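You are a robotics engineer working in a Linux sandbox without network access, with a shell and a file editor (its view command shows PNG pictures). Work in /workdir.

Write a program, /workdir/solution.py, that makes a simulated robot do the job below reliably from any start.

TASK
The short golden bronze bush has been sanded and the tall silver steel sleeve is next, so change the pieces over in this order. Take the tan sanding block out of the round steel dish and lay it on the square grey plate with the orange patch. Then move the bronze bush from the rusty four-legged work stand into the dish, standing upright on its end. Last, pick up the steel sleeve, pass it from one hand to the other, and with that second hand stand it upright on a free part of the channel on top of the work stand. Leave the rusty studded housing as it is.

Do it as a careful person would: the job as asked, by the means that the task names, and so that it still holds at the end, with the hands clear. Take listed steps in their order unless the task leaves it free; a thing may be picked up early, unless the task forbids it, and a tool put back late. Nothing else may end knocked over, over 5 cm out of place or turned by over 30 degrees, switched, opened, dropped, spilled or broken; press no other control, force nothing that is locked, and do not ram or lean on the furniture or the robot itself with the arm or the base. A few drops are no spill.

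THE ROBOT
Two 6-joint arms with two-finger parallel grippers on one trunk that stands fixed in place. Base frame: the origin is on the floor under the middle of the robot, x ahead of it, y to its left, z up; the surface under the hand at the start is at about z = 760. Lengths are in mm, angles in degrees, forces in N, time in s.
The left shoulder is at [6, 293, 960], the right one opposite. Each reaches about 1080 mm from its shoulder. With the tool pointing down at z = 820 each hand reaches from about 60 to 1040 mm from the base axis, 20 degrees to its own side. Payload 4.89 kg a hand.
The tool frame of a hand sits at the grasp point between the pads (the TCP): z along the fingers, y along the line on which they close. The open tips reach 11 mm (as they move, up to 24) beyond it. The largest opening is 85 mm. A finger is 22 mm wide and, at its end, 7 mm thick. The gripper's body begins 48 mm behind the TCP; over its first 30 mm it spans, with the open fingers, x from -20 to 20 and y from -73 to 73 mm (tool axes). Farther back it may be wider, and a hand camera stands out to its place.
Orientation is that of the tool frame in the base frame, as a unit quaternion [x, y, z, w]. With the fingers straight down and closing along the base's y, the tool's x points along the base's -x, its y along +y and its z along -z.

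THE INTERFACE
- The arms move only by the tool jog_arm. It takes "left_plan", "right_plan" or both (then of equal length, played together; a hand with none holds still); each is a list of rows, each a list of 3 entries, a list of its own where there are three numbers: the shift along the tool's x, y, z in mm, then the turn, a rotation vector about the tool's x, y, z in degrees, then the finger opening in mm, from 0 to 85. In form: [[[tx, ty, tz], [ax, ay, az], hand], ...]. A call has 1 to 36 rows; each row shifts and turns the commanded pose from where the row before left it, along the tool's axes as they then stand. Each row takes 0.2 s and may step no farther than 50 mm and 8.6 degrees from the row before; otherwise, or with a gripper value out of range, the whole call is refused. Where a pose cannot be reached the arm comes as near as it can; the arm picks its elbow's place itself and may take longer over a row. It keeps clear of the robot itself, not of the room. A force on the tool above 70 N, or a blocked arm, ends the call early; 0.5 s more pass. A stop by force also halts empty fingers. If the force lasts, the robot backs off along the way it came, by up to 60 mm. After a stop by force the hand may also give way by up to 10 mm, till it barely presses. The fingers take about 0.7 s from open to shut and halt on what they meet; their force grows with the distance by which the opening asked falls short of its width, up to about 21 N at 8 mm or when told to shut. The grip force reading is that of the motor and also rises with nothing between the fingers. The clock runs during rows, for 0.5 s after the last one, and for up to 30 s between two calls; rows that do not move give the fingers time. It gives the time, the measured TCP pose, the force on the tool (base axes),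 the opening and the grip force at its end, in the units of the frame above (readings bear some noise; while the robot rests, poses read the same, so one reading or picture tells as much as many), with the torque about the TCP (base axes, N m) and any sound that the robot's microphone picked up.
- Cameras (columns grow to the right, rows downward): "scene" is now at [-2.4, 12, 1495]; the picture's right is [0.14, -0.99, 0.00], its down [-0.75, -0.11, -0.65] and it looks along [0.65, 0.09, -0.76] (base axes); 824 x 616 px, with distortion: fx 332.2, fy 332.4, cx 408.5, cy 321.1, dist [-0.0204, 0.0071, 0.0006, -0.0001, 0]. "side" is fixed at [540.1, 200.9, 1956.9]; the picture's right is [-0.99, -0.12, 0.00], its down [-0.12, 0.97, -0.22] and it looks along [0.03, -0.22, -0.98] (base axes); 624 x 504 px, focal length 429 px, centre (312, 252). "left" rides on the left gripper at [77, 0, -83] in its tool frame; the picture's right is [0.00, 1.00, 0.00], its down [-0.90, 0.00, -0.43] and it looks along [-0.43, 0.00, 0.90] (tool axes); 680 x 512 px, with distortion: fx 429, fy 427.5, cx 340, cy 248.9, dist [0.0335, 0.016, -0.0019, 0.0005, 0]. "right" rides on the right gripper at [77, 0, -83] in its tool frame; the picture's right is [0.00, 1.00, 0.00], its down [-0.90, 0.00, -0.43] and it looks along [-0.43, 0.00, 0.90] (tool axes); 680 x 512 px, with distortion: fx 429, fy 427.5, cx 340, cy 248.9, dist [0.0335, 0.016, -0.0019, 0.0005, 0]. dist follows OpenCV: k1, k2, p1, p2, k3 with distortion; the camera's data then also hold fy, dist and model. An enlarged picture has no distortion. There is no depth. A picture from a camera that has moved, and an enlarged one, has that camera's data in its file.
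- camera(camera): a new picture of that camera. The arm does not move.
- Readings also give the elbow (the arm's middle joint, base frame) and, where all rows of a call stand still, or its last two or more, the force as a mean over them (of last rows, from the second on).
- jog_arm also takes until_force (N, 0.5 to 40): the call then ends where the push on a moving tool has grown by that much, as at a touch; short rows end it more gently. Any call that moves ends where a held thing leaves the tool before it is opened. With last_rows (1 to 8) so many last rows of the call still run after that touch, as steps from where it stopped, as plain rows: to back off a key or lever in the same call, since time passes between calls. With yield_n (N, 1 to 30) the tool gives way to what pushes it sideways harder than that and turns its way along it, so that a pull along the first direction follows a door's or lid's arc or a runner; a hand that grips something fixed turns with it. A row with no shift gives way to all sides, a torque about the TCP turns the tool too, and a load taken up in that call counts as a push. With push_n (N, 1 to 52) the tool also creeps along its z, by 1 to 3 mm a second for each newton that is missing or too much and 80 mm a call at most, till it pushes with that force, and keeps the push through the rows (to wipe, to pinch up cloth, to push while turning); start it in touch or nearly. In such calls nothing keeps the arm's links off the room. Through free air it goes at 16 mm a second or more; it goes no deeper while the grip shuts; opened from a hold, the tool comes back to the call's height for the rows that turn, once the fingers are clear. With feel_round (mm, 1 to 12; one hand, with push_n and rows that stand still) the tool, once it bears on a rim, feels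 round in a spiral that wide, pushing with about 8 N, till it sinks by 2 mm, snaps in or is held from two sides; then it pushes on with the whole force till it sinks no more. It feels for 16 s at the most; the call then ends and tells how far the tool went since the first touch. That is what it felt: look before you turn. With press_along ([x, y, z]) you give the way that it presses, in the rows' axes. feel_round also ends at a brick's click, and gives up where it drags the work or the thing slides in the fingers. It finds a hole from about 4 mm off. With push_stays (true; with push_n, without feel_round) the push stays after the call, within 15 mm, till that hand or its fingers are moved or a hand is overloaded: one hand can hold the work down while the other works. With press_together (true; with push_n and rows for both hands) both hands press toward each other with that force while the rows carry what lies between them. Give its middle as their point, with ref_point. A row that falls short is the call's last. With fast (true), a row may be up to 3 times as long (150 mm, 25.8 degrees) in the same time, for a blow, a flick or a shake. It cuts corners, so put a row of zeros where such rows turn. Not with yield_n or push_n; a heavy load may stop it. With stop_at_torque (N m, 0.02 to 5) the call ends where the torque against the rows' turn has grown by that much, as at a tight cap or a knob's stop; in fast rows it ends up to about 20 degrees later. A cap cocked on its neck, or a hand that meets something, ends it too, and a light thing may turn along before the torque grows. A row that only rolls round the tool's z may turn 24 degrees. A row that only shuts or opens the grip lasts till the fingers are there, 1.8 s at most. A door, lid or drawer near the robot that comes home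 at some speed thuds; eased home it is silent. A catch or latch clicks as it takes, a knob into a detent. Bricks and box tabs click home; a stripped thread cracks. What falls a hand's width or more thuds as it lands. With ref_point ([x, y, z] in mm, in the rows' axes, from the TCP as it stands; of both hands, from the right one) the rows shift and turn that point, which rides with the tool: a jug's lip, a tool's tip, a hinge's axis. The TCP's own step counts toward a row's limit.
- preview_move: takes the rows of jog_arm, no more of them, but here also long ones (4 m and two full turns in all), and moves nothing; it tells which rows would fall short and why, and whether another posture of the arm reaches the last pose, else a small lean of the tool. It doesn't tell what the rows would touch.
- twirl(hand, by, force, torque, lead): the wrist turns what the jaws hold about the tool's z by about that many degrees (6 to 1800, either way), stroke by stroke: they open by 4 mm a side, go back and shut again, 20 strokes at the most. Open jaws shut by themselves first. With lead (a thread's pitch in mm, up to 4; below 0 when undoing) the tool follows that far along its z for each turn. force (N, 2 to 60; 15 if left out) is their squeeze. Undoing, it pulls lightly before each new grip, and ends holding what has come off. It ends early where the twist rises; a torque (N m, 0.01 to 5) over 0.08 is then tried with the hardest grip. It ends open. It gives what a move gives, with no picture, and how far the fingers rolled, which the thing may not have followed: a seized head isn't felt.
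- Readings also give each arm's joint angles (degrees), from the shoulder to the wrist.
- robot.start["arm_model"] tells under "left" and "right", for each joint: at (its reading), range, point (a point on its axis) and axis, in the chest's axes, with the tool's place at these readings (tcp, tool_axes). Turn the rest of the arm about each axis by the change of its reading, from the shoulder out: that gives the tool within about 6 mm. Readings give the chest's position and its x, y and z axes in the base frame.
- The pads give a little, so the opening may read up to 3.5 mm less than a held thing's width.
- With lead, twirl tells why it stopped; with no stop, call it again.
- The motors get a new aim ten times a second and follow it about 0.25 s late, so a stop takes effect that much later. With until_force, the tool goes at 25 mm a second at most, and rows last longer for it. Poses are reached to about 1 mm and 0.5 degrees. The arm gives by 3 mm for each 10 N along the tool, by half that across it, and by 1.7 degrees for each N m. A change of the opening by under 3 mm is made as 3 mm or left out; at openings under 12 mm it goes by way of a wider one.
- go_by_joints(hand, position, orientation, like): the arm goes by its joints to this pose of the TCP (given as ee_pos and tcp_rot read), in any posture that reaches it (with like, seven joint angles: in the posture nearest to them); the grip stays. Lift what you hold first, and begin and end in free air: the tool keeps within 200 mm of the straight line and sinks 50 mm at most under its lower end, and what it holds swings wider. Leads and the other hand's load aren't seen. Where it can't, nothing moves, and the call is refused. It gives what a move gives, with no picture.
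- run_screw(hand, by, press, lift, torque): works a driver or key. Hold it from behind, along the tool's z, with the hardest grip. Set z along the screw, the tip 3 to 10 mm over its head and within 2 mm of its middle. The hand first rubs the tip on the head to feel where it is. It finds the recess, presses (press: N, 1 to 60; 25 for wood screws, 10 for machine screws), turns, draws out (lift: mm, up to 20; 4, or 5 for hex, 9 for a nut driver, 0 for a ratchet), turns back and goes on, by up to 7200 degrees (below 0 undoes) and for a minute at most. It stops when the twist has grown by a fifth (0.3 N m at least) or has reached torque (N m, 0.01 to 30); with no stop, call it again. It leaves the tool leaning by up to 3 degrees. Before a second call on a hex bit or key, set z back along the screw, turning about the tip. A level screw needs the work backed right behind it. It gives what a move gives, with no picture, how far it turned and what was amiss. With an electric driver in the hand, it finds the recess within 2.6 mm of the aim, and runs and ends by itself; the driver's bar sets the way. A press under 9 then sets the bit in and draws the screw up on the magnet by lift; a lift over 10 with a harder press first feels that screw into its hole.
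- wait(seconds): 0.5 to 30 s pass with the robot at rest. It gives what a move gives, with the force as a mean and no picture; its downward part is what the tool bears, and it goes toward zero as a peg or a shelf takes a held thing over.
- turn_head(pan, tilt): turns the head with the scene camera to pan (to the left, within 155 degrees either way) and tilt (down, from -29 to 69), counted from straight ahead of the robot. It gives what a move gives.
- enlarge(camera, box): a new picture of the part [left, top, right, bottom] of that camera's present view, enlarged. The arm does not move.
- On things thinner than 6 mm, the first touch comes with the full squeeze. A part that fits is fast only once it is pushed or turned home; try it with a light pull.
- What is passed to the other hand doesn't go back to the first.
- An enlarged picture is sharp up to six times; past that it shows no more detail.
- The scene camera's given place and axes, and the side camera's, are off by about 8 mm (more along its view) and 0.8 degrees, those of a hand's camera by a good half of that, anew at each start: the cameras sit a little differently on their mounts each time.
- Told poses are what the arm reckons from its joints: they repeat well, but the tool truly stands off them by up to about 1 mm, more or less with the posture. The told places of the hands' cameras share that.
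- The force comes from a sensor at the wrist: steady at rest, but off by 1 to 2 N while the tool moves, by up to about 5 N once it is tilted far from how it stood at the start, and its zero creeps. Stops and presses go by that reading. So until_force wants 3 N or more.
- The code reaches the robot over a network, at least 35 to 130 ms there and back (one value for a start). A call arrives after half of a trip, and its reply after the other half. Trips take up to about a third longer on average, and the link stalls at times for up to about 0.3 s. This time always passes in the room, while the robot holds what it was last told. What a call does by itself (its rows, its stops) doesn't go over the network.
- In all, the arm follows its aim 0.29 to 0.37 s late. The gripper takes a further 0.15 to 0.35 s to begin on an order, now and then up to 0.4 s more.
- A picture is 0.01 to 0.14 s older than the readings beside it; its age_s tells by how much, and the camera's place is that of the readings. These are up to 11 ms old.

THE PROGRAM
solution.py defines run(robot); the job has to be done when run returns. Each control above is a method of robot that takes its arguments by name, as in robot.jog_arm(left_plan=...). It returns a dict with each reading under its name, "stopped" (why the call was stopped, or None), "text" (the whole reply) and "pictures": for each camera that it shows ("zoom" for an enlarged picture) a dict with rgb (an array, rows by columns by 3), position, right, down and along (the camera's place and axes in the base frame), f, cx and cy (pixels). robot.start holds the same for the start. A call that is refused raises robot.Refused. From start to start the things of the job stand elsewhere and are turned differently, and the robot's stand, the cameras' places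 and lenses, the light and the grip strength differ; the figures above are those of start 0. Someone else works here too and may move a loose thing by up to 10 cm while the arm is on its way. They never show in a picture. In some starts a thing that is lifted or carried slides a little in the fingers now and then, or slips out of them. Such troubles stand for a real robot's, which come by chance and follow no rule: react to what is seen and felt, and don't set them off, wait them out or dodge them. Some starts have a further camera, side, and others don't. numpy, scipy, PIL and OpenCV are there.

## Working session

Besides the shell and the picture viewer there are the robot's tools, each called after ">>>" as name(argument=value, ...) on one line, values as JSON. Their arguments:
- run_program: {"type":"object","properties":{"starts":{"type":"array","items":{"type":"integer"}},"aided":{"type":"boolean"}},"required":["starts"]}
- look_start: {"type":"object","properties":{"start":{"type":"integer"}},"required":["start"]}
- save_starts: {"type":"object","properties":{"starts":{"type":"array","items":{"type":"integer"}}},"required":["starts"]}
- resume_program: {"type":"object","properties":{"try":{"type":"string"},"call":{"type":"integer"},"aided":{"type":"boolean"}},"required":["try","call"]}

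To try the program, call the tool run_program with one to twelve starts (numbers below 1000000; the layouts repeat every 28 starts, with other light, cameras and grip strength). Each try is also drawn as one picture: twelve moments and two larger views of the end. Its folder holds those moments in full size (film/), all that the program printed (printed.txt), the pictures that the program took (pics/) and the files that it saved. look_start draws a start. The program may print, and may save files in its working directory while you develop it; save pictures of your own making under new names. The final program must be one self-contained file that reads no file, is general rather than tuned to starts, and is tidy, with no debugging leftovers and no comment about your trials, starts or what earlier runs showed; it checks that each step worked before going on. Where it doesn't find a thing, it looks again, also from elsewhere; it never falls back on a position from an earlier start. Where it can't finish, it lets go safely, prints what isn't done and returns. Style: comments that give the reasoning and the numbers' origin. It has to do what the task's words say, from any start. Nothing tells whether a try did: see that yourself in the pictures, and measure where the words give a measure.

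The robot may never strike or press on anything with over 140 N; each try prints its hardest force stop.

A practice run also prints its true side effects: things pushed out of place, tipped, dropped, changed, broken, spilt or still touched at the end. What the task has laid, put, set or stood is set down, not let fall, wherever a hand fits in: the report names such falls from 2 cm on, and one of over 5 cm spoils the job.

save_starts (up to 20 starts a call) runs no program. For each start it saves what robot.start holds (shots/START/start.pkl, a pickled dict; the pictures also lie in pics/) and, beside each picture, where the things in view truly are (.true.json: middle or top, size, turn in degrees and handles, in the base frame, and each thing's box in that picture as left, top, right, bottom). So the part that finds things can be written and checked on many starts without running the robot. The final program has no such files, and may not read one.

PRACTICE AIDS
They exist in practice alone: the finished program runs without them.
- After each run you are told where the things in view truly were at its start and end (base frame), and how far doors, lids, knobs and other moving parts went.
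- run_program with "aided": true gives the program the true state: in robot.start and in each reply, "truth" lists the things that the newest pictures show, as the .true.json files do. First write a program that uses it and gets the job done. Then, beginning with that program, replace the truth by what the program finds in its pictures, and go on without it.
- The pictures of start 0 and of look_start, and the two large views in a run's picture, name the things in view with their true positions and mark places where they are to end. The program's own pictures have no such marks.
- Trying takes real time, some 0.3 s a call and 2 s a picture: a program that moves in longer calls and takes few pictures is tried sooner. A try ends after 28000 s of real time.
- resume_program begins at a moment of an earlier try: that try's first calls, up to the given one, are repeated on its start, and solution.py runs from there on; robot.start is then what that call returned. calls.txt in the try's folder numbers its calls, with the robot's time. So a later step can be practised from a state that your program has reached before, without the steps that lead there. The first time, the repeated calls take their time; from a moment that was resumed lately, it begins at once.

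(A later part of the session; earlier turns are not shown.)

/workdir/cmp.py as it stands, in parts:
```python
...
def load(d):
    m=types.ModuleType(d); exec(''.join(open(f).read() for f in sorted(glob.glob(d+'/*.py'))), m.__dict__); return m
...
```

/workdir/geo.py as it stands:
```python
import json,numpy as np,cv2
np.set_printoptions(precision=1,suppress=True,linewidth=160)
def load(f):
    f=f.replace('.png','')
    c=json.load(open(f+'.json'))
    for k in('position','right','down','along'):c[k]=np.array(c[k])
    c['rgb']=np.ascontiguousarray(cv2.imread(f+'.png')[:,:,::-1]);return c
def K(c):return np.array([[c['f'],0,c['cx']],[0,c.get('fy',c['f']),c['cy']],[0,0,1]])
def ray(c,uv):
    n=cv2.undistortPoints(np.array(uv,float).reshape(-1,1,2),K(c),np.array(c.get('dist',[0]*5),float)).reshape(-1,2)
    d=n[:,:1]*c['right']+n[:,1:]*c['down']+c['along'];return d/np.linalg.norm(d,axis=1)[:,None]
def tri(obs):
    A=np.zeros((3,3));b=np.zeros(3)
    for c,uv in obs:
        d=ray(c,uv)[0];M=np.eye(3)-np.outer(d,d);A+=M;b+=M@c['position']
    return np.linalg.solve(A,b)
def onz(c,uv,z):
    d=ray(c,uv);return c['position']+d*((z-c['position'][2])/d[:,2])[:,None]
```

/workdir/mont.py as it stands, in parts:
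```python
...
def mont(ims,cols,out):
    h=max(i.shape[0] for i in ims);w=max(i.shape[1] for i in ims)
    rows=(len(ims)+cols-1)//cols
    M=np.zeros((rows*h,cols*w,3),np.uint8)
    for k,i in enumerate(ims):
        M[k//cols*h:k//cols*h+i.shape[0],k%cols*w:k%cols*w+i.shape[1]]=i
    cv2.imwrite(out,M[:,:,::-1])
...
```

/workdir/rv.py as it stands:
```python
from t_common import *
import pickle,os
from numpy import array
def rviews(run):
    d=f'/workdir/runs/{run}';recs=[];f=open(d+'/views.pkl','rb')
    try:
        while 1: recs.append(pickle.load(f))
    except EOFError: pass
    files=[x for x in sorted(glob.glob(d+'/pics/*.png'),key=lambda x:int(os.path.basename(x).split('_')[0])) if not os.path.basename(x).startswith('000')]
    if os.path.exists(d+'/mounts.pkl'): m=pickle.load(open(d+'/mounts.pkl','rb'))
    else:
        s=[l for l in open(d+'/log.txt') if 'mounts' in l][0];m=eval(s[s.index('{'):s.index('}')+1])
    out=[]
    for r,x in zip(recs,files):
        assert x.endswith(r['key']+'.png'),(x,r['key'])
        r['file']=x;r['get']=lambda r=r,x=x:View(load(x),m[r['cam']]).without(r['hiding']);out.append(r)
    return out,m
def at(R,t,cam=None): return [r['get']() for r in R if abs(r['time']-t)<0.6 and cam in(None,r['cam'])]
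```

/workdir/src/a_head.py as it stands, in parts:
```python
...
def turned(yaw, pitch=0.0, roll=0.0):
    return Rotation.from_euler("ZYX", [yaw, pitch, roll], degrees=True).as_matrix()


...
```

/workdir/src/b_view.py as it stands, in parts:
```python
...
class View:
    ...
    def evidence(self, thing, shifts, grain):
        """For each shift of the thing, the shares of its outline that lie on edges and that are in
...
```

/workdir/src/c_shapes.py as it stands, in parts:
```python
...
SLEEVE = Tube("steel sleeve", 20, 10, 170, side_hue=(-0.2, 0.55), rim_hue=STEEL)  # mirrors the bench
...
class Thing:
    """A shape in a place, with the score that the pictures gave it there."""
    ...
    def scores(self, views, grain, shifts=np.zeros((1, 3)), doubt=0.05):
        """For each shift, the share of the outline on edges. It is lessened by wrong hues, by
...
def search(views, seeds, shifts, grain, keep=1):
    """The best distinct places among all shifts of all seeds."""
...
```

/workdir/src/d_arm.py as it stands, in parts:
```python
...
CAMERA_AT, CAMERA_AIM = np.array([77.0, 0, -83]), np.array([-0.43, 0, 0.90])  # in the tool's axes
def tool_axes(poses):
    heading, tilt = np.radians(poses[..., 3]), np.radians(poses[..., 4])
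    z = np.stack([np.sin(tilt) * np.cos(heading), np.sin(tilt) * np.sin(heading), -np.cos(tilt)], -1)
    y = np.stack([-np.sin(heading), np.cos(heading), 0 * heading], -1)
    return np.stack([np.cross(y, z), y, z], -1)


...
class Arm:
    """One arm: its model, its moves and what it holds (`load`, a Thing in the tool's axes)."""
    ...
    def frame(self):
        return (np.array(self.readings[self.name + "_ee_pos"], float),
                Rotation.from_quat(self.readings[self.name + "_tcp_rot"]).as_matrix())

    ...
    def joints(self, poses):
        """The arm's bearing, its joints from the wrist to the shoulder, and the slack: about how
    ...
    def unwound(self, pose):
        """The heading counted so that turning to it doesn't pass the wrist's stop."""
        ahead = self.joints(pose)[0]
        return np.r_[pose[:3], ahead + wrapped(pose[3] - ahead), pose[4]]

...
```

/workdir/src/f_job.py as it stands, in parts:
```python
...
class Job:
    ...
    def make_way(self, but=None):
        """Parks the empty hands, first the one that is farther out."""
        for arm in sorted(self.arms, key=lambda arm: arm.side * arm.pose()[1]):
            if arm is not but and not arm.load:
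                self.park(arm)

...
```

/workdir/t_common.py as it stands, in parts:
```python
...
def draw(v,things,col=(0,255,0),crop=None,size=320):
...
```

View /workdir/runs/024_start26/film.png

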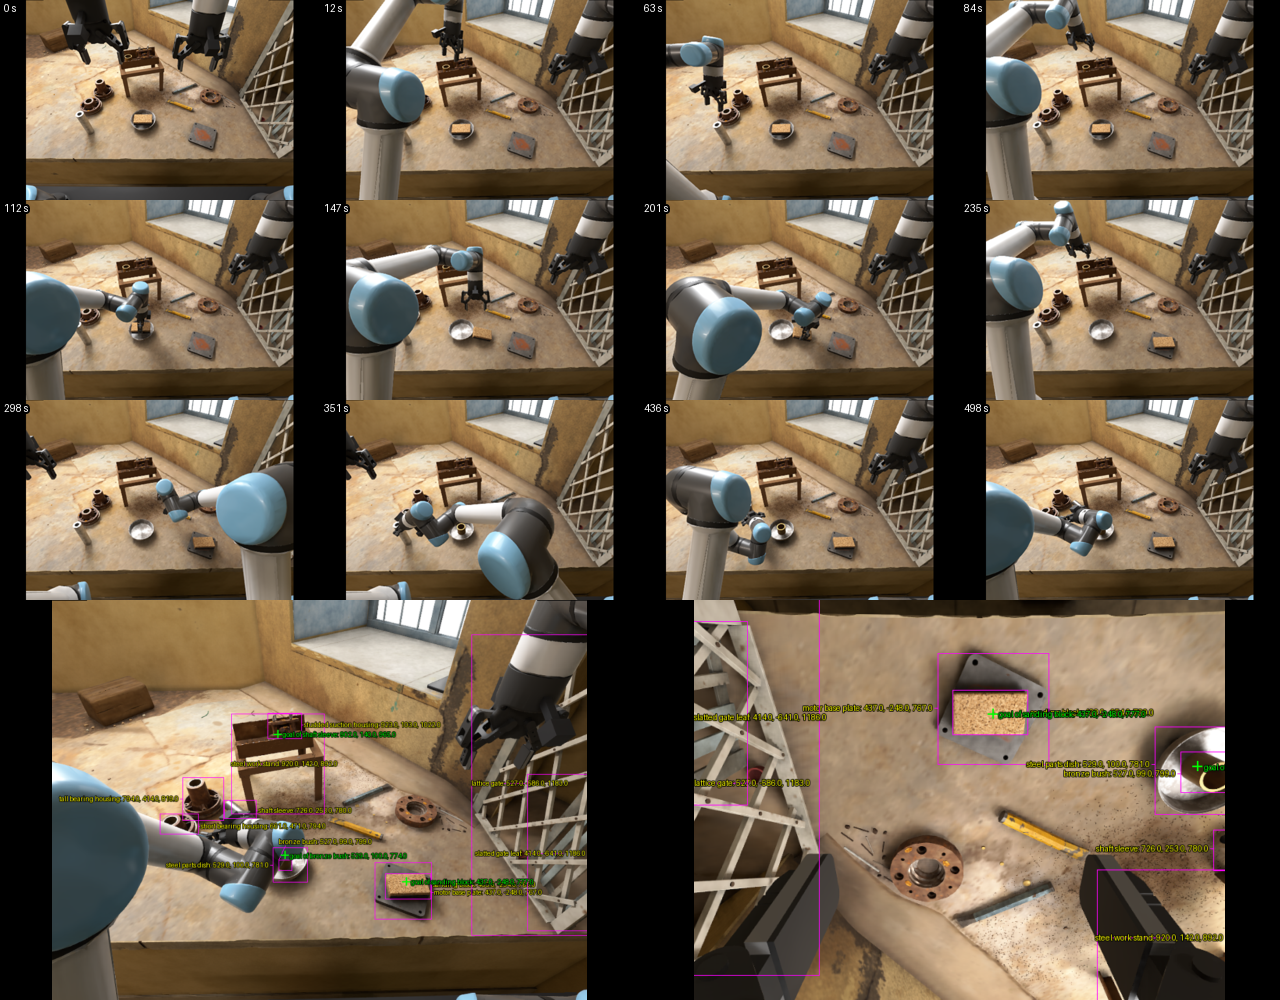

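```bash
cd /workdir && tail -60 runs/024_start26/calls.txt | cut -c1-260; sed -n 20,60p rv.py
```

```text
189 412.9 s jog_arm
190 413.1 s camera
191 415.2 s jog_arm
192 415.3 s camera
193 417.3 s jog_arm
194 417.4 s camera
195 419.5 s jog_arm
196 419.7 s camera
197 422.4 s jog_arm
198 424.0 s jog_arm
199 429.3 s jog_arm
200 431.3 s jog_arm
201 432.5 s jog_arm
202 432.6 s camera
203 432.8 s enlarge
204 434.1 s jog_arm
205 435.8 s jog_arm
206 435.9 s camera
207 436.0 s enlarge
208 442.8 s jog_arm
209 444.8 s jog_arm
210 448.4 s wait
211 448.5 s camera
212 448.6 s enlarge
213 450.5 s jog_arm
214 453.6 s jog_arm
215 453.8 s camera
216 453.9 s enlarge
217 457.7 s wait
218 457.8 s camera
219 458.0 s enlarge
220 459.8 s jog_arm
221 461.6 s jog_arm
222 465.2 s wait
223 465.3 s camera
224 465.4 s enlarge
225 467.3 s jog_arm
226 468.4 s jog_arm
227 472.0 s wait
228 472.1 s camera
229 472.2 s enlarge
230 473.5 s jog_arm
231 477.1 s wait
232 477.2 s camera
233 477.4 s enlarge
234 478.6 s jog_arm
235 482.2 s wait
236 482.3 s camera
237 482.5 s enlarge
238 483.7 s jog_arm
239 487.3 s wait
240 487.4 s camera
241 487.6 s enlarge
242 488.8 s jog_arm
243 489.8 s jog_arm
244 490.9 s jog_arm
245 493.9 s jog_arm
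246 495.5 s jog_arm
247 496.5 s jog_arm
248 497.8 s jog_arm
```

```bash
cd /workdir && cat mont.py | head -30; cat t_common.py; ls runs/024_start26/pics | sed -n '/^20[0-9]/p;/^21/p' | tr '\n' ' '
python - <<'EOF'
from rv import *
import cv2
R,m=rviews('024_start26')
fs=[r['file'] for r in R if abs(r['time']-432.6)<0.6 or abs(r['time']-435.9)<0.6 or abs(r['time']-448.5)<0.6]
print(fs)
ims=[cv2.resize(cv2.imread(f),(640,480)) for f in fs]
cv2.imwrite('o.png',np.vstack([np.hstack(ims[0::2]),np.hstack(ims[1::2])]))
EOF
```

```text
import sys,pickle,numpy as np,cv2
def mont(ims,cols,out):
    h=max(i.shape[0] for i in ims);w=max(i.shape[1] for i in ims)
    rows=(len(ims)+cols-1)//cols
    M=np.zeros((rows*h,cols*w,3),np.uint8)
    for k,i in enumerate(ims):
        M[k//cols*h:k//cols*h+i.shape[0],k%cols*w:k%cols*w+i.shape[1]]=i
    cv2.imwrite(out,M[:,:,::-1])
if __name__=='__main__':
    for g in range(2):
        ims=[]
        for s in range(g*14,g*14+14):
            d=pickle.load(open(f'shots/{s}/start.pkl','rb'))
            im=np.ascontiguousarray(d['pictures']['scene']['rgb'][100:500,150:700])
            cv2.putText(im,str(s),(5,25),0,0.9,(255,0,0),2)
            ims.append(im)
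        mont(ims,4,f'/tmp/m{g}.png')
import glob,json,time,sys,re
import numpy as np,cv2
np.set_printoptions(precision=1,suppress=True,linewidth=170)
G={}
for f in sorted(glob.glob('/workdir/src/*.py')): exec(compile(open(f).read(),f,'exec'),G)
globals().update({k:v for k,v in G.items() if not k.startswith('__')})
from geo import load
from mont import mont
import plan0
def own_balls(p,w=85):
    # the hand's own balls from the told camera pose
    A=np.array([p['right'],p['down'],p['along']]).T
    C=np.array([[0,1,0],[-.9027,0,-.4303],[-.4303,0,.9027]]).T
    R=A@C.T;t=p['position']-R@[77,0,-83]
    B=plan0.gripper_balls(w)[:-2];return np.c_[t+B[:,:3]@R.T,B[:,3]]
def pic(f,mounts={},w=85):
    p=load(f);cam=f.split('_')[-1].replace('.png','').replace('zoom','scene')
    v=View(p,mounts.get(cam,np.zeros(6))).without(own_balls(p,w) if cam in('left','right') else ());v.cam=cam;v.name=f;return v
def truth(s):
    th={}
    for f in glob.glob(f'/workdir/shots/{s%28}/pics/*.true.json'):
        for t in json.load(open(f))['things']: th[t['name'].split()[-1]]=dict(t,c=np.array(t.get('centre',t.get('top'))))
    return th
def draw(v,things,col=(0,255,0),crop=None,size=320):
    im=np.clip(np.exp(v.log)-12,0,255).astype(np.uint8);im[v.free==0]//=2;sc=1
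    if crop is not None:
        (u,w),d=v.project(np.array(crop[0],float));h=crop[1]*v.matrix[0,0]/max(d,1);sc=size/2/h
        im=cv2.warpAffine(im,np.array([[sc,0,size/2-sc*u],[0,sc,size/2-sc*w]]),(size,size),flags=cv2.INTER_CUBIC);o=np.array([size/2-sc*u,size/2-sc*w])
    else:o=0
    for t in things:
        q=t.shape.outline(t.local(v.position));p,s=t.placed(q[:,:3]),q[:,3:]@t.axes.T
        for a,b in zip(v.project(p-.3*s)[0]*sc+o,v.project(p+.3*s)[0]*sc+o):
            if np.abs([a,b]).max()<1e4: cv2.line(im,tuple((a*8).astype(int)),tuple((b*8).astype(int)),col,1,cv2.LINE_AA,3)
    return im
def tiles(x0,y0,x1,y1,z,r): return [(x,y,z) for x in np.arange(x0+r,x1+r,2*r) for y in np.arange(y0+r,y1+r,2*r)]
207_zoom.json 207_zoom.png 208_zoom.json 208_zoom.png 211_left.json 211_left.png 213_left.json 213_left.png 215_left.json 215_left.png 217_zoom.json 217_zoom.png 218_zoom.json 218_zoom.png ['/workdir/runs/024_start26/pics/235_left.png', '/workdir/runs/024_start26/pics/236_zoom.png', '/workdir/runs/024_start26/pics/240_left.png', '/workdir/runs/024_start26/pics/241_zoom.png', '/workdir/runs/024_start26/pics/245_left.png', '/workdir/runs/024_start26/pics/246_zoom.png']
```

View /workdir/o.png

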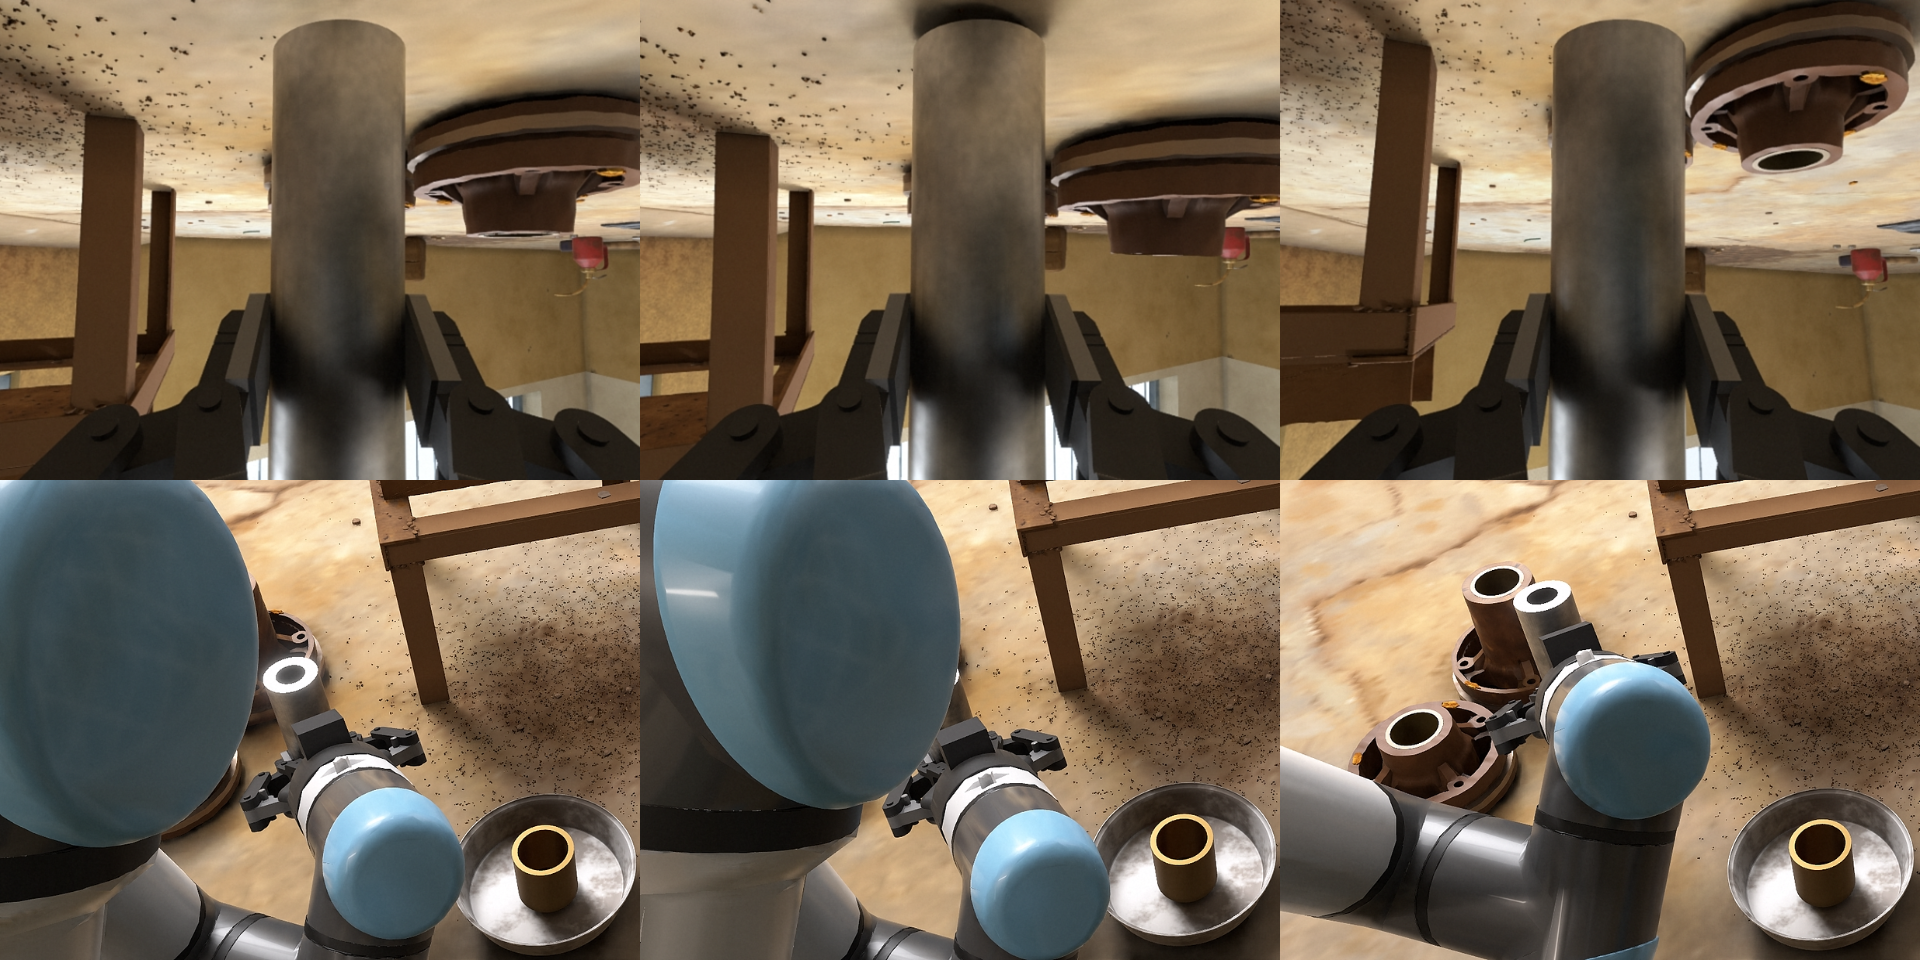

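```bash
cd /workdir && cat > e6.py <<'EOF'
from rv import *
R,m=rviews('024_start26')
ims=[]
for t,pose,tr in ((432.6,(581.4,275.4,875.6,30,60.3),None),(435.9,(585.9,277.7,856.3,30,62.9),None)):
    V=at(R,t); pose=np.array(pose,float); A=tool_axes(pose)
    true=Thing(SLEEVE,pose[:3]+A@[-1.3,0,4.7],A@turned(0,-63+180*0))
    true=Thing(SLEEVE,true.centre,turned(30,0 if t>433 else 2.7))
    false=Thing(SLEEVE,(603,287.6,778.9),turned(-151,8))
    for th in (true,false):
        print(t,th.scores(V,2.0),[v.evidence(th,np.zeros((1,3)),2.0).ravel().round(2).tolist() for v in V])
    for v in V: ims.append(cv2.resize(np.maximum(draw(v,[true]),draw(v,[false],(255,0,0))),(680,512)))
mont(ims,2,'o.png')
EOF
python e6.py
cat > solution.py <<'EOF'
def run(robot):
    for k,v in robot.start.items():
        if k.startswith('left'): print(k,v)
    print(robot.start['text'][:1500])
    for plan in ([[[0,0,-100],[0,0,0],0]], [[[-60,0,-30],[0,0,0],0]], [[[0,80,0],[0,0,0],0]], [[[0,0,0],[-20,0,-10],0]], [[[0,0,0],[20,0,10],0]]):
        print(plan, robot.preview_move(left_plan=plan)['text'])
EOF
```

```text
432.6 [0.6] [[0.42, 1.0, 0.65, 0.65], [0.65, 0.88, 0.65, 0.65]]
432.6 [0.1] [[0.06, 1.0, 0.67, 0.67], [0.0, 0.0, 0.0, 0.0]]
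435.9 [0.2] [[0.29, 1.0, 0.65, 0.65], [0.09, 0.86, 0.61, 0.65]]
435.9 [0.4] [[0.44, 1.0, 0.67, 0.67], [0.07, 0.2, 0.21, 0.21]]
```

View /workdir/o.png

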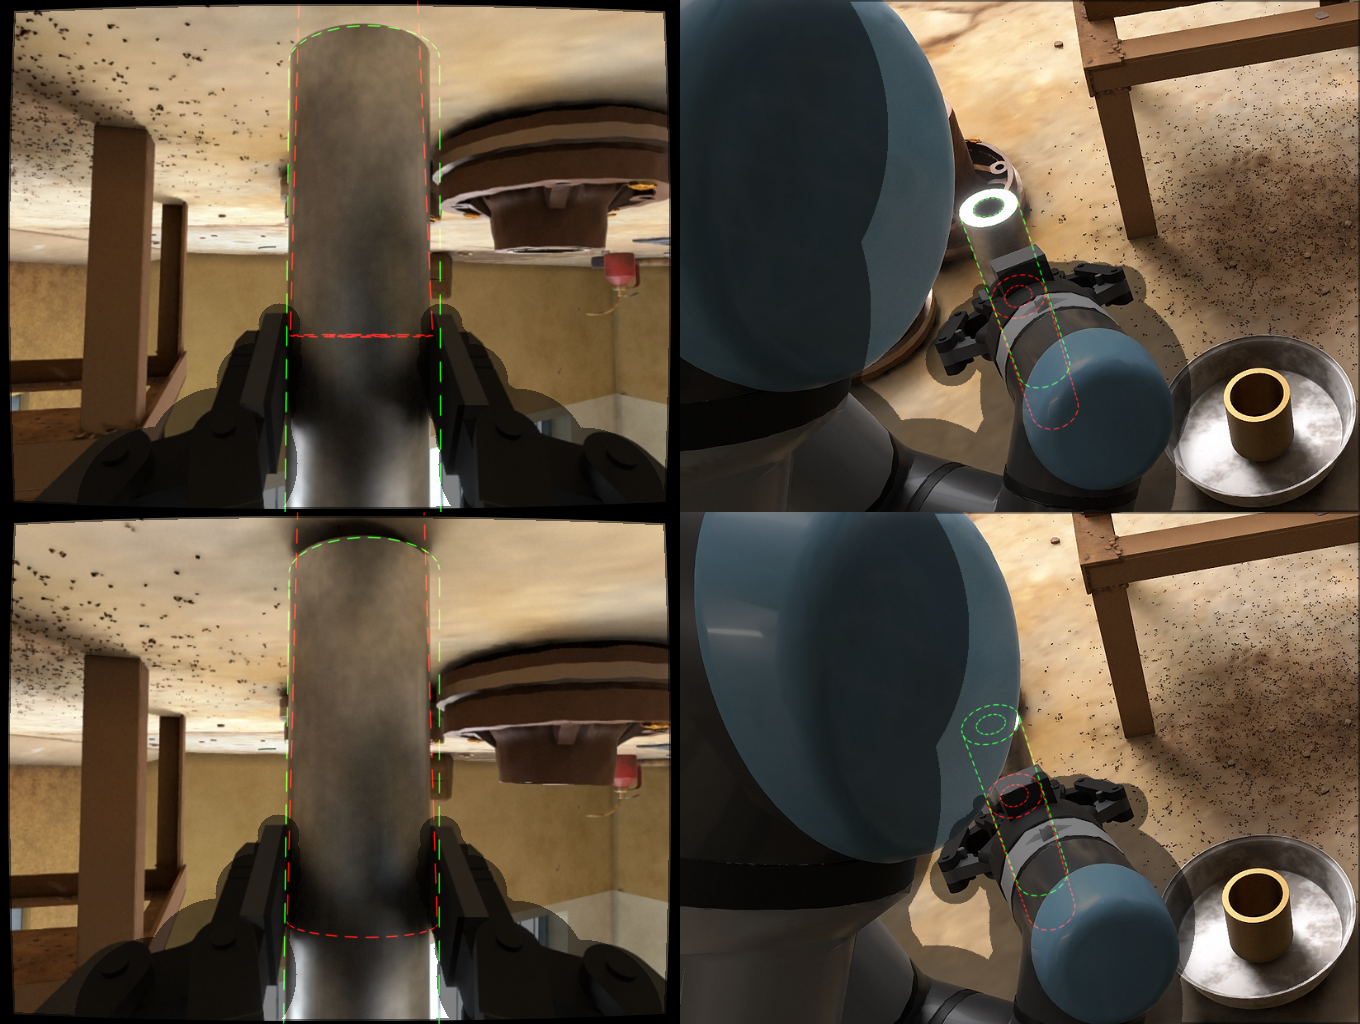

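>>> resume_program(try="024_start26", call=230)

```text
start 26: the program ran to its end; ended at 474 s after 5 calls; force stops 0; side effects: bush tipped; shaft sleeve is still touched; picture: runs/025_start26/film.png
truly, at the start (base frame, mm): sanding block middle [530.0, 100.0, 793.0], turned -90.0 degrees; motor base plate middle [437.0, -248.0, 767.0], turned -25.0 degrees; bronze bush middle [883.0, 207.0, 990.0], turned -90.0 degrees; nut dish top [530.0, 100.0, 774.0], turned -90.0 degrees; shaft sleeve middle [464.0, 409.0, 845.0], turned 45.0 degrees; work stand channel top [901.0, 140.0, 965.0], turned -75.0 degrees
truly, at the end (base frame, mm): sanding block middle [433.0, -254.0, 789.0], turned -90.0 degrees; motor base plate middle [437.0, -248.0, 767.0], turned -25.0 degrees; bronze bush middle [527.0, 99.0, 799.0], turned 98.0 degrees; nut dish top [529.0, 100.0, 774.0], turned -90.0 degrees; shaft sleeve middle [534.0, 276.0, 974.0], turned 133.0 degrees; work stand channel top [901.0, 140.0, 965.0], turned -75.0 degrees; steel parts dish middle [529.0, 100.0, 781.0], turned -90.0 degrees; short bearing housing middle [655.0, 461.0, 794.0], turned -43.0 degrees; lattice gate middle [527.0, -586.0, 1183.0], turned to 0.0 degrees (shut 32.0, open -35.0); slatted gate leaf middle [414.0, -641.0, 1186.0], turned to 0.0 degrees (shut 0.0, open 170.0); tall bearing housing middle [794.0, 414.0, 819.0], turned -65.0 degrees; steel work stand middle [920.0, 142.0, 892.0], turned -75.0 degrees; studded suction housing middle [922.0, 103.0, 1022.0], turned -87.0 degrees
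truly, parts that move: lattice gate turns from 32 (shut) to -35 (open) degrees: 0 at the start, 0 to 0 on the way, 0 at the end; slatted gate leaf turns from 0 (shut) to 170 (open) degrees: 0 at the start, 0 to 0 on the way, 0 at the end
left_ee_pos [525.8, 264.9, 984.6]
left_tcp_rot [-0.388, 0.751, 0.245, 0.476]
left_ft_force [0.9, 0.6, -14.1]
left_moment [0.19, -0.02, 0.0]
left_gripper_width 39.2
left_grasp_force 35.9
left_joint angles [28.2, 15.8, 0.0, 125.7, 156.4, 153.8, 73.5]
left_elbow [158.0, 358.8, 1369.1]
left hand out of reach, approached as far as the arm can row 1 (row 1: the arm would meet the robot's body; short by 3.0 mm and 0.0 degrees)
left joints allow a turn about the tool's z of [190.0, -100.0]
time_s: 473.5
left_ee_pos: [525.8, 264.9, 984.6]
left_tcp_rot: [-0.388, 0.751, 0.245, 0.476]
left_ft_force: [0.9, 0.6, -14.1]
left_moment: [0.19, -0.02, 0.0]
left_gripper_width: 39.2
left_grasp_force: 35.9
left_joint angles: [28.2, 15.8, 0.0, 125.7, 156.4, 153.8, 73.5]
left_elbow: [158.0, 358.8, 1369.1]
left hand out of reach, approached as far as the arm can: row 1 (row 1: the arm would meet the robot's body; short by 3.0 mm and 0.0 degrees)
right_ee_pos: [401.4, -300.1, 1229.8]
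right_tcp_rot: [0.0, 1.0, 0.001, -0.001]
right_ft_force: [0.0, -0.4, 0.1]
right_moment: [0.05, 0.0, -0.02]
right_gripper_width: 85.1
right_grasp_force: 0.1
right_joint angles: [-2.5, -19.3, 0.0, 92.9, 73.6, 89.9, -2.5]
right_elbow: [-79.9, -407.0, 1361.2]
left joints allow a turn about the tool's z of: [190.0, -100.0]
chest position: [-0.1, -0.2, 959.9]
chest axes: [[1.0, 0.0, -0.0002], [0.0, 1.0, -0.0001], [0.0002, 0.0001, 1.0]]
head pan, tilt: [0.1, 45.1]
[[[0, 0, -100], [0, 0, 0], 0]] left hand would fall short: row 1 (row 1: the arm would meet the robot's body; short by 100.0 mm and 0.0 degrees; another posture of the arm reaches the last pose)
[[[-60, 0, -30], [0, 0, 0], 0]] left hand would fall short: row 1 (row 1: the arm would meet the robot's body; short by 67.0 mm and 0.0 degrees; no clear posture reaches the last pose from here; it does with the tool turned by [-4.0, -5.0, -14.0] degrees about the base axes)
[[[0, 80, 0], [0, 0, 0], 0]] every row is in reach
[[[0, 0, 0], [-20, 0, -10], 0]] left hand would fall short: row 1 (row 1: the arm would meet the robot's body; short by 0.0 mm and 22.0 degrees; another posture of the arm reaches the last pose)
[[[0, 0, 0], [20, 0, 10], 0]] every row is in reach
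```

```bash
cd /workdir && cat src/*.py > solution.py && cat >> solution.py <<'EOF'

import re, pickle
def run(robot):
    job = Job(robot); job.make_way()
    rng = np.random.default_rng(0); out = []
    for arm in job.arms:
        n = 0
        while n < 450:
            goal = np.array([rng.uniform(400, 950), arm.side * rng.uniform(-450, 480), rng.uniform(790, 1150), rng.uniform(-180, 180), rng.uniform(-75, 80)])
            if rng.random() < 0.6: goal[4] = rng.choice([-1, 1, 1]) * rng.uniform(45, 80)
            start = arm.pose(); goal = arm.unwound(goal)
            poses = start + np.outer(np.arange(1, 25) / 24, goal - start)
            if arm.joints(poses)[2].min() < -6: continue
            position, axes = arm.frame(); rows = []
            for pose in poses:
                rows.append([((pose[:3] - position) @ axes).tolist(), Rotation.from_matrix(axes.T @ tool_axes(pose)).as_rotvec(degrees=True).tolist(), 85])
                position, axes = pose[:3], tool_axes(pose)
            out.append((arm.name, poses, robot.preview_move(**{arm.name + '_plan': rows})['text'])); n += 1
    pickle.dump(out, open('probe.pkl', 'wb'))
    print(sum('short' in t for _, _, t in out), len(out))
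EOF
```

```text
(no output)
```

>>> run_program(starts=[26], aided=true)

```text
start 26: the program ran to its end; ended at 110 s after 902 calls; force stops 0; side effects: none; picture: runs/026_start26/film.png
truly, at the start (base frame, mm): sanding block middle [530.0, 100.0, 793.0], turned -90.0 degrees; motor base plate middle [437.0, -248.0, 767.0], turned -25.0 degrees; bronze bush middle [883.0, 207.0, 990.0], turned -90.0 degrees; nut dish top [530.0, 100.0, 774.0], turned -90.0 degrees; shaft sleeve middle [464.0, 409.0, 845.0], turned 45.0 degrees; work stand channel top [901.0, 140.0, 965.0], turned -75.0 degrees
truly, at the end (base frame, mm): sanding block middle [530.0, 100.0, 793.0], turned -90.0 degrees; motor base plate middle [437.0, -248.0, 767.0], turned -25.0 degrees; bronze bush middle [883.0, 207.0, 990.0], turned -90.0 degrees; nut dish top [530.0, 100.0, 774.0], turned -90.0 degrees; shaft sleeve middle [464.0, 409.0, 845.0], turned 45.0 degrees; work stand channel top [901.0, 140.0, 965.0], turned -75.0 degrees; lattice gate middle [527.0, -586.0, 1183.0], turned to 0.0 degrees (shut 32.0, open -35.0); slatted gate leaf middle [414.0, -641.0, 1186.0], turned to 0.0 degrees (shut 0.0, open 170.0)
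truly, parts that move: lattice gate turns from 32 (shut) to -35 (open) degrees: 0 at the start, 0 to 0 on the way, 0 at the end; slatted gate leaf turns from 0 (shut) to 170 (open) degrees: 0 at the start, 0 to 0 on the way, 0 at the end
45 900
```

```bash
cd /workdir && cat > e7.py <<'EOF'
from t_common import *
import pickle
out=pickle.load(open('runs/026_start26/probe.pkl','rb'))
arms={n:Arm(None,{},n) for n in('left','right')}
def seg(p,a,b):
    t=np.clip(((p-a)*(b-a)).sum(-1)/((b-a)**2).sum(-1),0,1)[...,None]; return np.linalg.norm(p-a-t*(b-a),axis=-1)
def feats(arm,poses):
    _,J,slack=arm.joints(poses); A=tool_axes(poses)
    d=[seg(J[0]+k*A[...,2],J[2],J[3]) for k in (80,130,180,230)]
    cam=seg(poses[...,:3]+A@CAMERA_AT,J[2],J[3])
    return np.stack(d+[cam,slack],-1)
good=[];bad=[]
for n,poses,t in out:
    f=feats(arms[n],poses)
    if 'short' in t:
        k=int(re.search(r'row (\d+):',t).group(1))-1
        print(n,poses[k],f[k],re.search(r'row \d+: ([^;]*;[^;)]*)',t).group(1)); good+=list(f[:k]); bad.append(f[k])
    else: good+=list(f)
good=np.array(good); print(np.percentile(good,[0,0.05,0.2,1],axis=0))
print(feats(arms['left'],np.array([525.8,264.8,984.4,54.5,64.7])))
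EOF
python e7.py
```

```text
left [ 476.2  -10.5 1131.7 -143.9  -64.8] [121.7 115.1 129.2 158.5 108.   15.6] the arm would meet the robot's body; short by 8.0 mm and 3.0 degrees
left [ 490.1  -61.2 1122.4   21.2   60.8] [126.8 123.7 139.7 169.6 160.3  36.7] the arm would meet the robot's body; short by 13.0 mm and 2.0 degrees
left [755.3 350.6 904.4  74.3  58.9] [126.  122.5 138.2 168.  176.7  33.9] the arm would meet the robot's body; short by 13.0 mm and 3.0 degrees
left [ 469.3  369.2 1029.7   69.4   59.1] [125.8 122.1 137.8 167.5 177.4  33. ] the arm would meet the robot's body; short by 6.0 mm and 3.0 degrees
left [457.9  88.7 948.8  34.9  58.6] [126.7 123.6 139.6 169.5 173.1  36.6] the arm would meet the robot's body; short by 10.0 mm and 2.0 degrees
left [ 468.9  -23.1 1071.    74.1   73. ] [133.  132.7 145.3 167.7 212.5  29. ] the arm would meet the other arm; short by 6.0 mm and 1.0 degrees
left [ 558.6 -124.3 1102.6 -129.1  -42.5] [141.2 146.9 168.  199.7 110.1  55.5] the arm would meet the other arm; short by 33.0 mm and 8.0 degrees
left [ 880.   216.7  932.6 -108.1  -67.3] [120.2 112.5 126.  155.2 102.9   8.4] the arm would meet the robot's body; short by 11.0 mm and 2.0 degrees
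left [675.  328.8 907.9  57.5  66.2] [124.2 119.4 134.5 164.1 143.3  26.6] the arm would meet the robot's body; short by 16.0 mm and 3.0 degrees
left [665.5 432.3 938.8  79.8  58.1] [126.7 123.6 139.6 169.4 177.6  36.5] the arm would meet the robot's body; short by 5.0 mm and 1.0 degrees
left [730.7 240.3 959.6  48.4  69.4] [123.9 118.9 133.8 163.4 131.7  25.3] the arm would meet the robot's body; short by 16.0 mm and 3.0 degrees
left [639.3 366.3 952.5  68.3  61.6] [124.8 120.3 135.6 165.3 164.2  28.9] the arm would meet the robot's body; short by 16.0 mm and 4.0 degrees
left [ 571.3 -118.5 1091.2   32.    47.2] [136.5 139.5 159.  190.  196.8  70.4] the arm would meet the other arm; short by 28.0 mm and 3.0 degrees
left [ 577.4 -105.5 1031.5   37.2   51.8] [131.8 132.  149.9 180.3 192.6  55. ] the arm would meet the other arm; short by 22.0 mm and 2.0 degrees
left [694.8 451.7 812.4  74.6  64.2] [123.5 118.2 133.1 162.6 154.8  23.7] the arm would meet the robot's body; short by 21.0 mm and 4.0 degrees
left [ 576.9 -254.7  985.7  -11.8   38.2] [161.2 177.3 204.6 239.3 199.1 138.4] the arm would meet the other arm; short by 11.0 mm and 1.0 degrees
left [ 628.7 -218.  1044.3    1.2   46.7] [149.3 159.3 183.  215.9 184.8 109. ] the arm would meet the other arm; short by 16.0 mm and 1.0 degrees
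left [ 656.2  248.8 1045.9 -111.1  -70.6] [118.5 109.5 122.3 151.3  96.3  -0.7] the arm would meet the robot's body; short by 8.0 mm and 3.0 degrees
left [ 435.   -67.7 1099.7 -100.2  -29.8] [160.7 176.5 203.7 238.4 134.8  97.3] the arm would meet the other arm; short by 6.0 mm and 1.0 degrees
left [ 414.3 -233.2 1039.8    6.4   64. ] [125.3 121.2 136.7 166.4 149.8  28.1] the arm would meet the robot's body; short by 31.0 mm and 3.0 degrees
left [ 881.5   72.8  852.  -121.7  -63.8] [122.5 116.4 130.8 160.2 118.2  19.1] the arm would meet the robot's body; short by 23.0 mm and 5.0 degrees
left [ 861.4  430.6 1109.   -96.6  -63.8] [122.4 116.3 130.6 160.  112.6  18.7] the arm would meet the robot's body; short by 8.0 mm and 2.0 degrees
left [472.5 -23.2 971.4  24.6  59.8] [126.7 123.5 139.5 169.3 165.4  36.4] the arm would meet the robot's body; short by 15.0 mm and 2.0 degrees
left [ 509.2  -20.   974.8 -149.5  -59.1] [126.5 123.3 139.2 169.  129.7  35.8] the arm would meet the robot's body; short by 14.0 mm and 4.0 degrees
left [685.8 175.5 973.6  43.2  68.7] [123.6 118.3 133.1 162.6 134.6  23.8] the arm would meet the robot's body; short by 19.0 mm and 4.0 degrees
left [ 526.6 -354.5 1026.1  -45.7   45.8] [180.4 205.1 237.9 275.9 204.9 130.4] the arm would meet the other arm; short by 29.0 mm and 2.0 degrees
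right [ 712.5 -127.   908.6  132.3  -58.6] [127.9 125.5 142.  171.9 138.6  40.9] the arm would meet the robot's body; short by 11.0 mm and 3.0 degrees
right [ 452.4  382.8 1098.9 -108.4  -20.8] [190.9 220.  255.6 295.5 290.1  14.4] the arm would meet the other arm; short by 8.0 mm and 1.0 degrees
right [ 575.2  179.8 1143.3  132.6  -44.6] [139.1 143.5 163.9 195.3 108.2  -3.8] the arm would meet the other arm; short by 5.0 mm and 1.0 degrees
right [ 533.9  288.1 1029.1  168.7  -25.7] [160.4 176.  203.1 237.7 180.4  47.2] the arm would meet the other arm; short by 5.0 mm and 1.0 degrees
right [624.6 -67.4 952.6 127.5 -65. ] [121.6 115.  129.  158.4 103.1  15.3] the arm would meet the robot's body; short by 5.0 mm and 2.0 degrees
right [ 698.  -294.   882.5  -56.7   62.1] [126.4 123.  138.9 168.7 155.5  35.2] the arm would meet the robot's body; short by 5.0 mm and 1.0 degrees
right [669.4 165.6 960.4 -18.   71.4] [124.4 119.7 134.8 164.4 125.1  27.3] the arm would meet the robot's body; short by 21.0 mm and 3.0 degrees
right [ 442.7   47.8 1069.1  -17.7   63. ] [125.3 121.3 136.7 166.4 154.3  31.1] the arm would meet the robot's body; short by 18.0 mm and 3.0 degrees
right [ 443.8  -27.5 1023.4  148.8  -65.2] [121.7 115.1 129.1 158.5 120.8  15.5] the arm would meet the robot's body; short by 16.0 mm and 7.0 degrees
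right [ 536.9  172.9 1042.4  126.1  -50.7] [135.9 138.5 157.8 188.7  91.2  30. ] the arm would meet the other arm; short by 27.0 mm and 7.0 degrees
right [ 526.1 -320.2 1064.2  -67.5   61.6] [123.9 118.9 133.8 163.4 176.   25.3] the arm would meet the robot's body; short by 11.0 mm and 5.0 degrees
right [ 585.4 -443.6 1071.8  103.1  -63.1] [123.4 117.9 132.7 162.2 126.9  22.9] the arm would meet the robot's body; short by 13.0 mm and 6.0 degrees
right [ 653.  -426.5  902.   -66.3   64.4] [125.4 121.3 136.8 166.5 148.1  31.3] the arm would meet the robot's body; short by 8.0 mm and 2.0 degrees
right [596.7  66.8 811.9 -39.3  59.2] [125.7 121.9 137.5 167.2 178.   32.6] the arm would meet the robot's body; short by 6.0 mm and 1.0 degrees
right [431.5 323.8 993.8 201.3  -2.1] [183.5 209.5 243.2 281.7 244.2  40.4] the arm would meet the other arm; short by 13.0 mm and 4.0 degrees
right [ 406.8 -320.8 1101.    35.7   47.1] [222.3 263.5 307.4 352.9 266.6  39.4] the arm would meet the robot's body; short by 9.0 mm and 4.0 degrees
right [ 806.4 -188.9  994.3  -50.9   62.2] [126.6 123.4 139.4 169.2 154.5  36.2] the arm would meet the robot's body; short by 12.0 mm and 2.0 degrees
right [468.5 -99.6 829.  -39.1  59.6] [125.5 121.6 137.2 166.9 174.4  32. ] the arm would meet the robot's body; short by 11.0 mm and 2.0 degrees
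right [ 797.4 -134.4 1117.3  128.8  -58.7] [127.8 125.4 141.8 171.8 138.8  40.6] the arm would meet the robot's body; short by 8.0 mm and 2.0 degrees
[[119.  110.5 123.4 123.   57.7  -5.9]
 [121.7 115.4 129.2 157.6  68.5  -4.4]
 [124.  119.1 134.  163.3  83.2   0.4]
 [130.  129.3 146.4 176.1 106.9  13.8]]
[122.4 116.3 130.7 160.  158.8  18.8]
```

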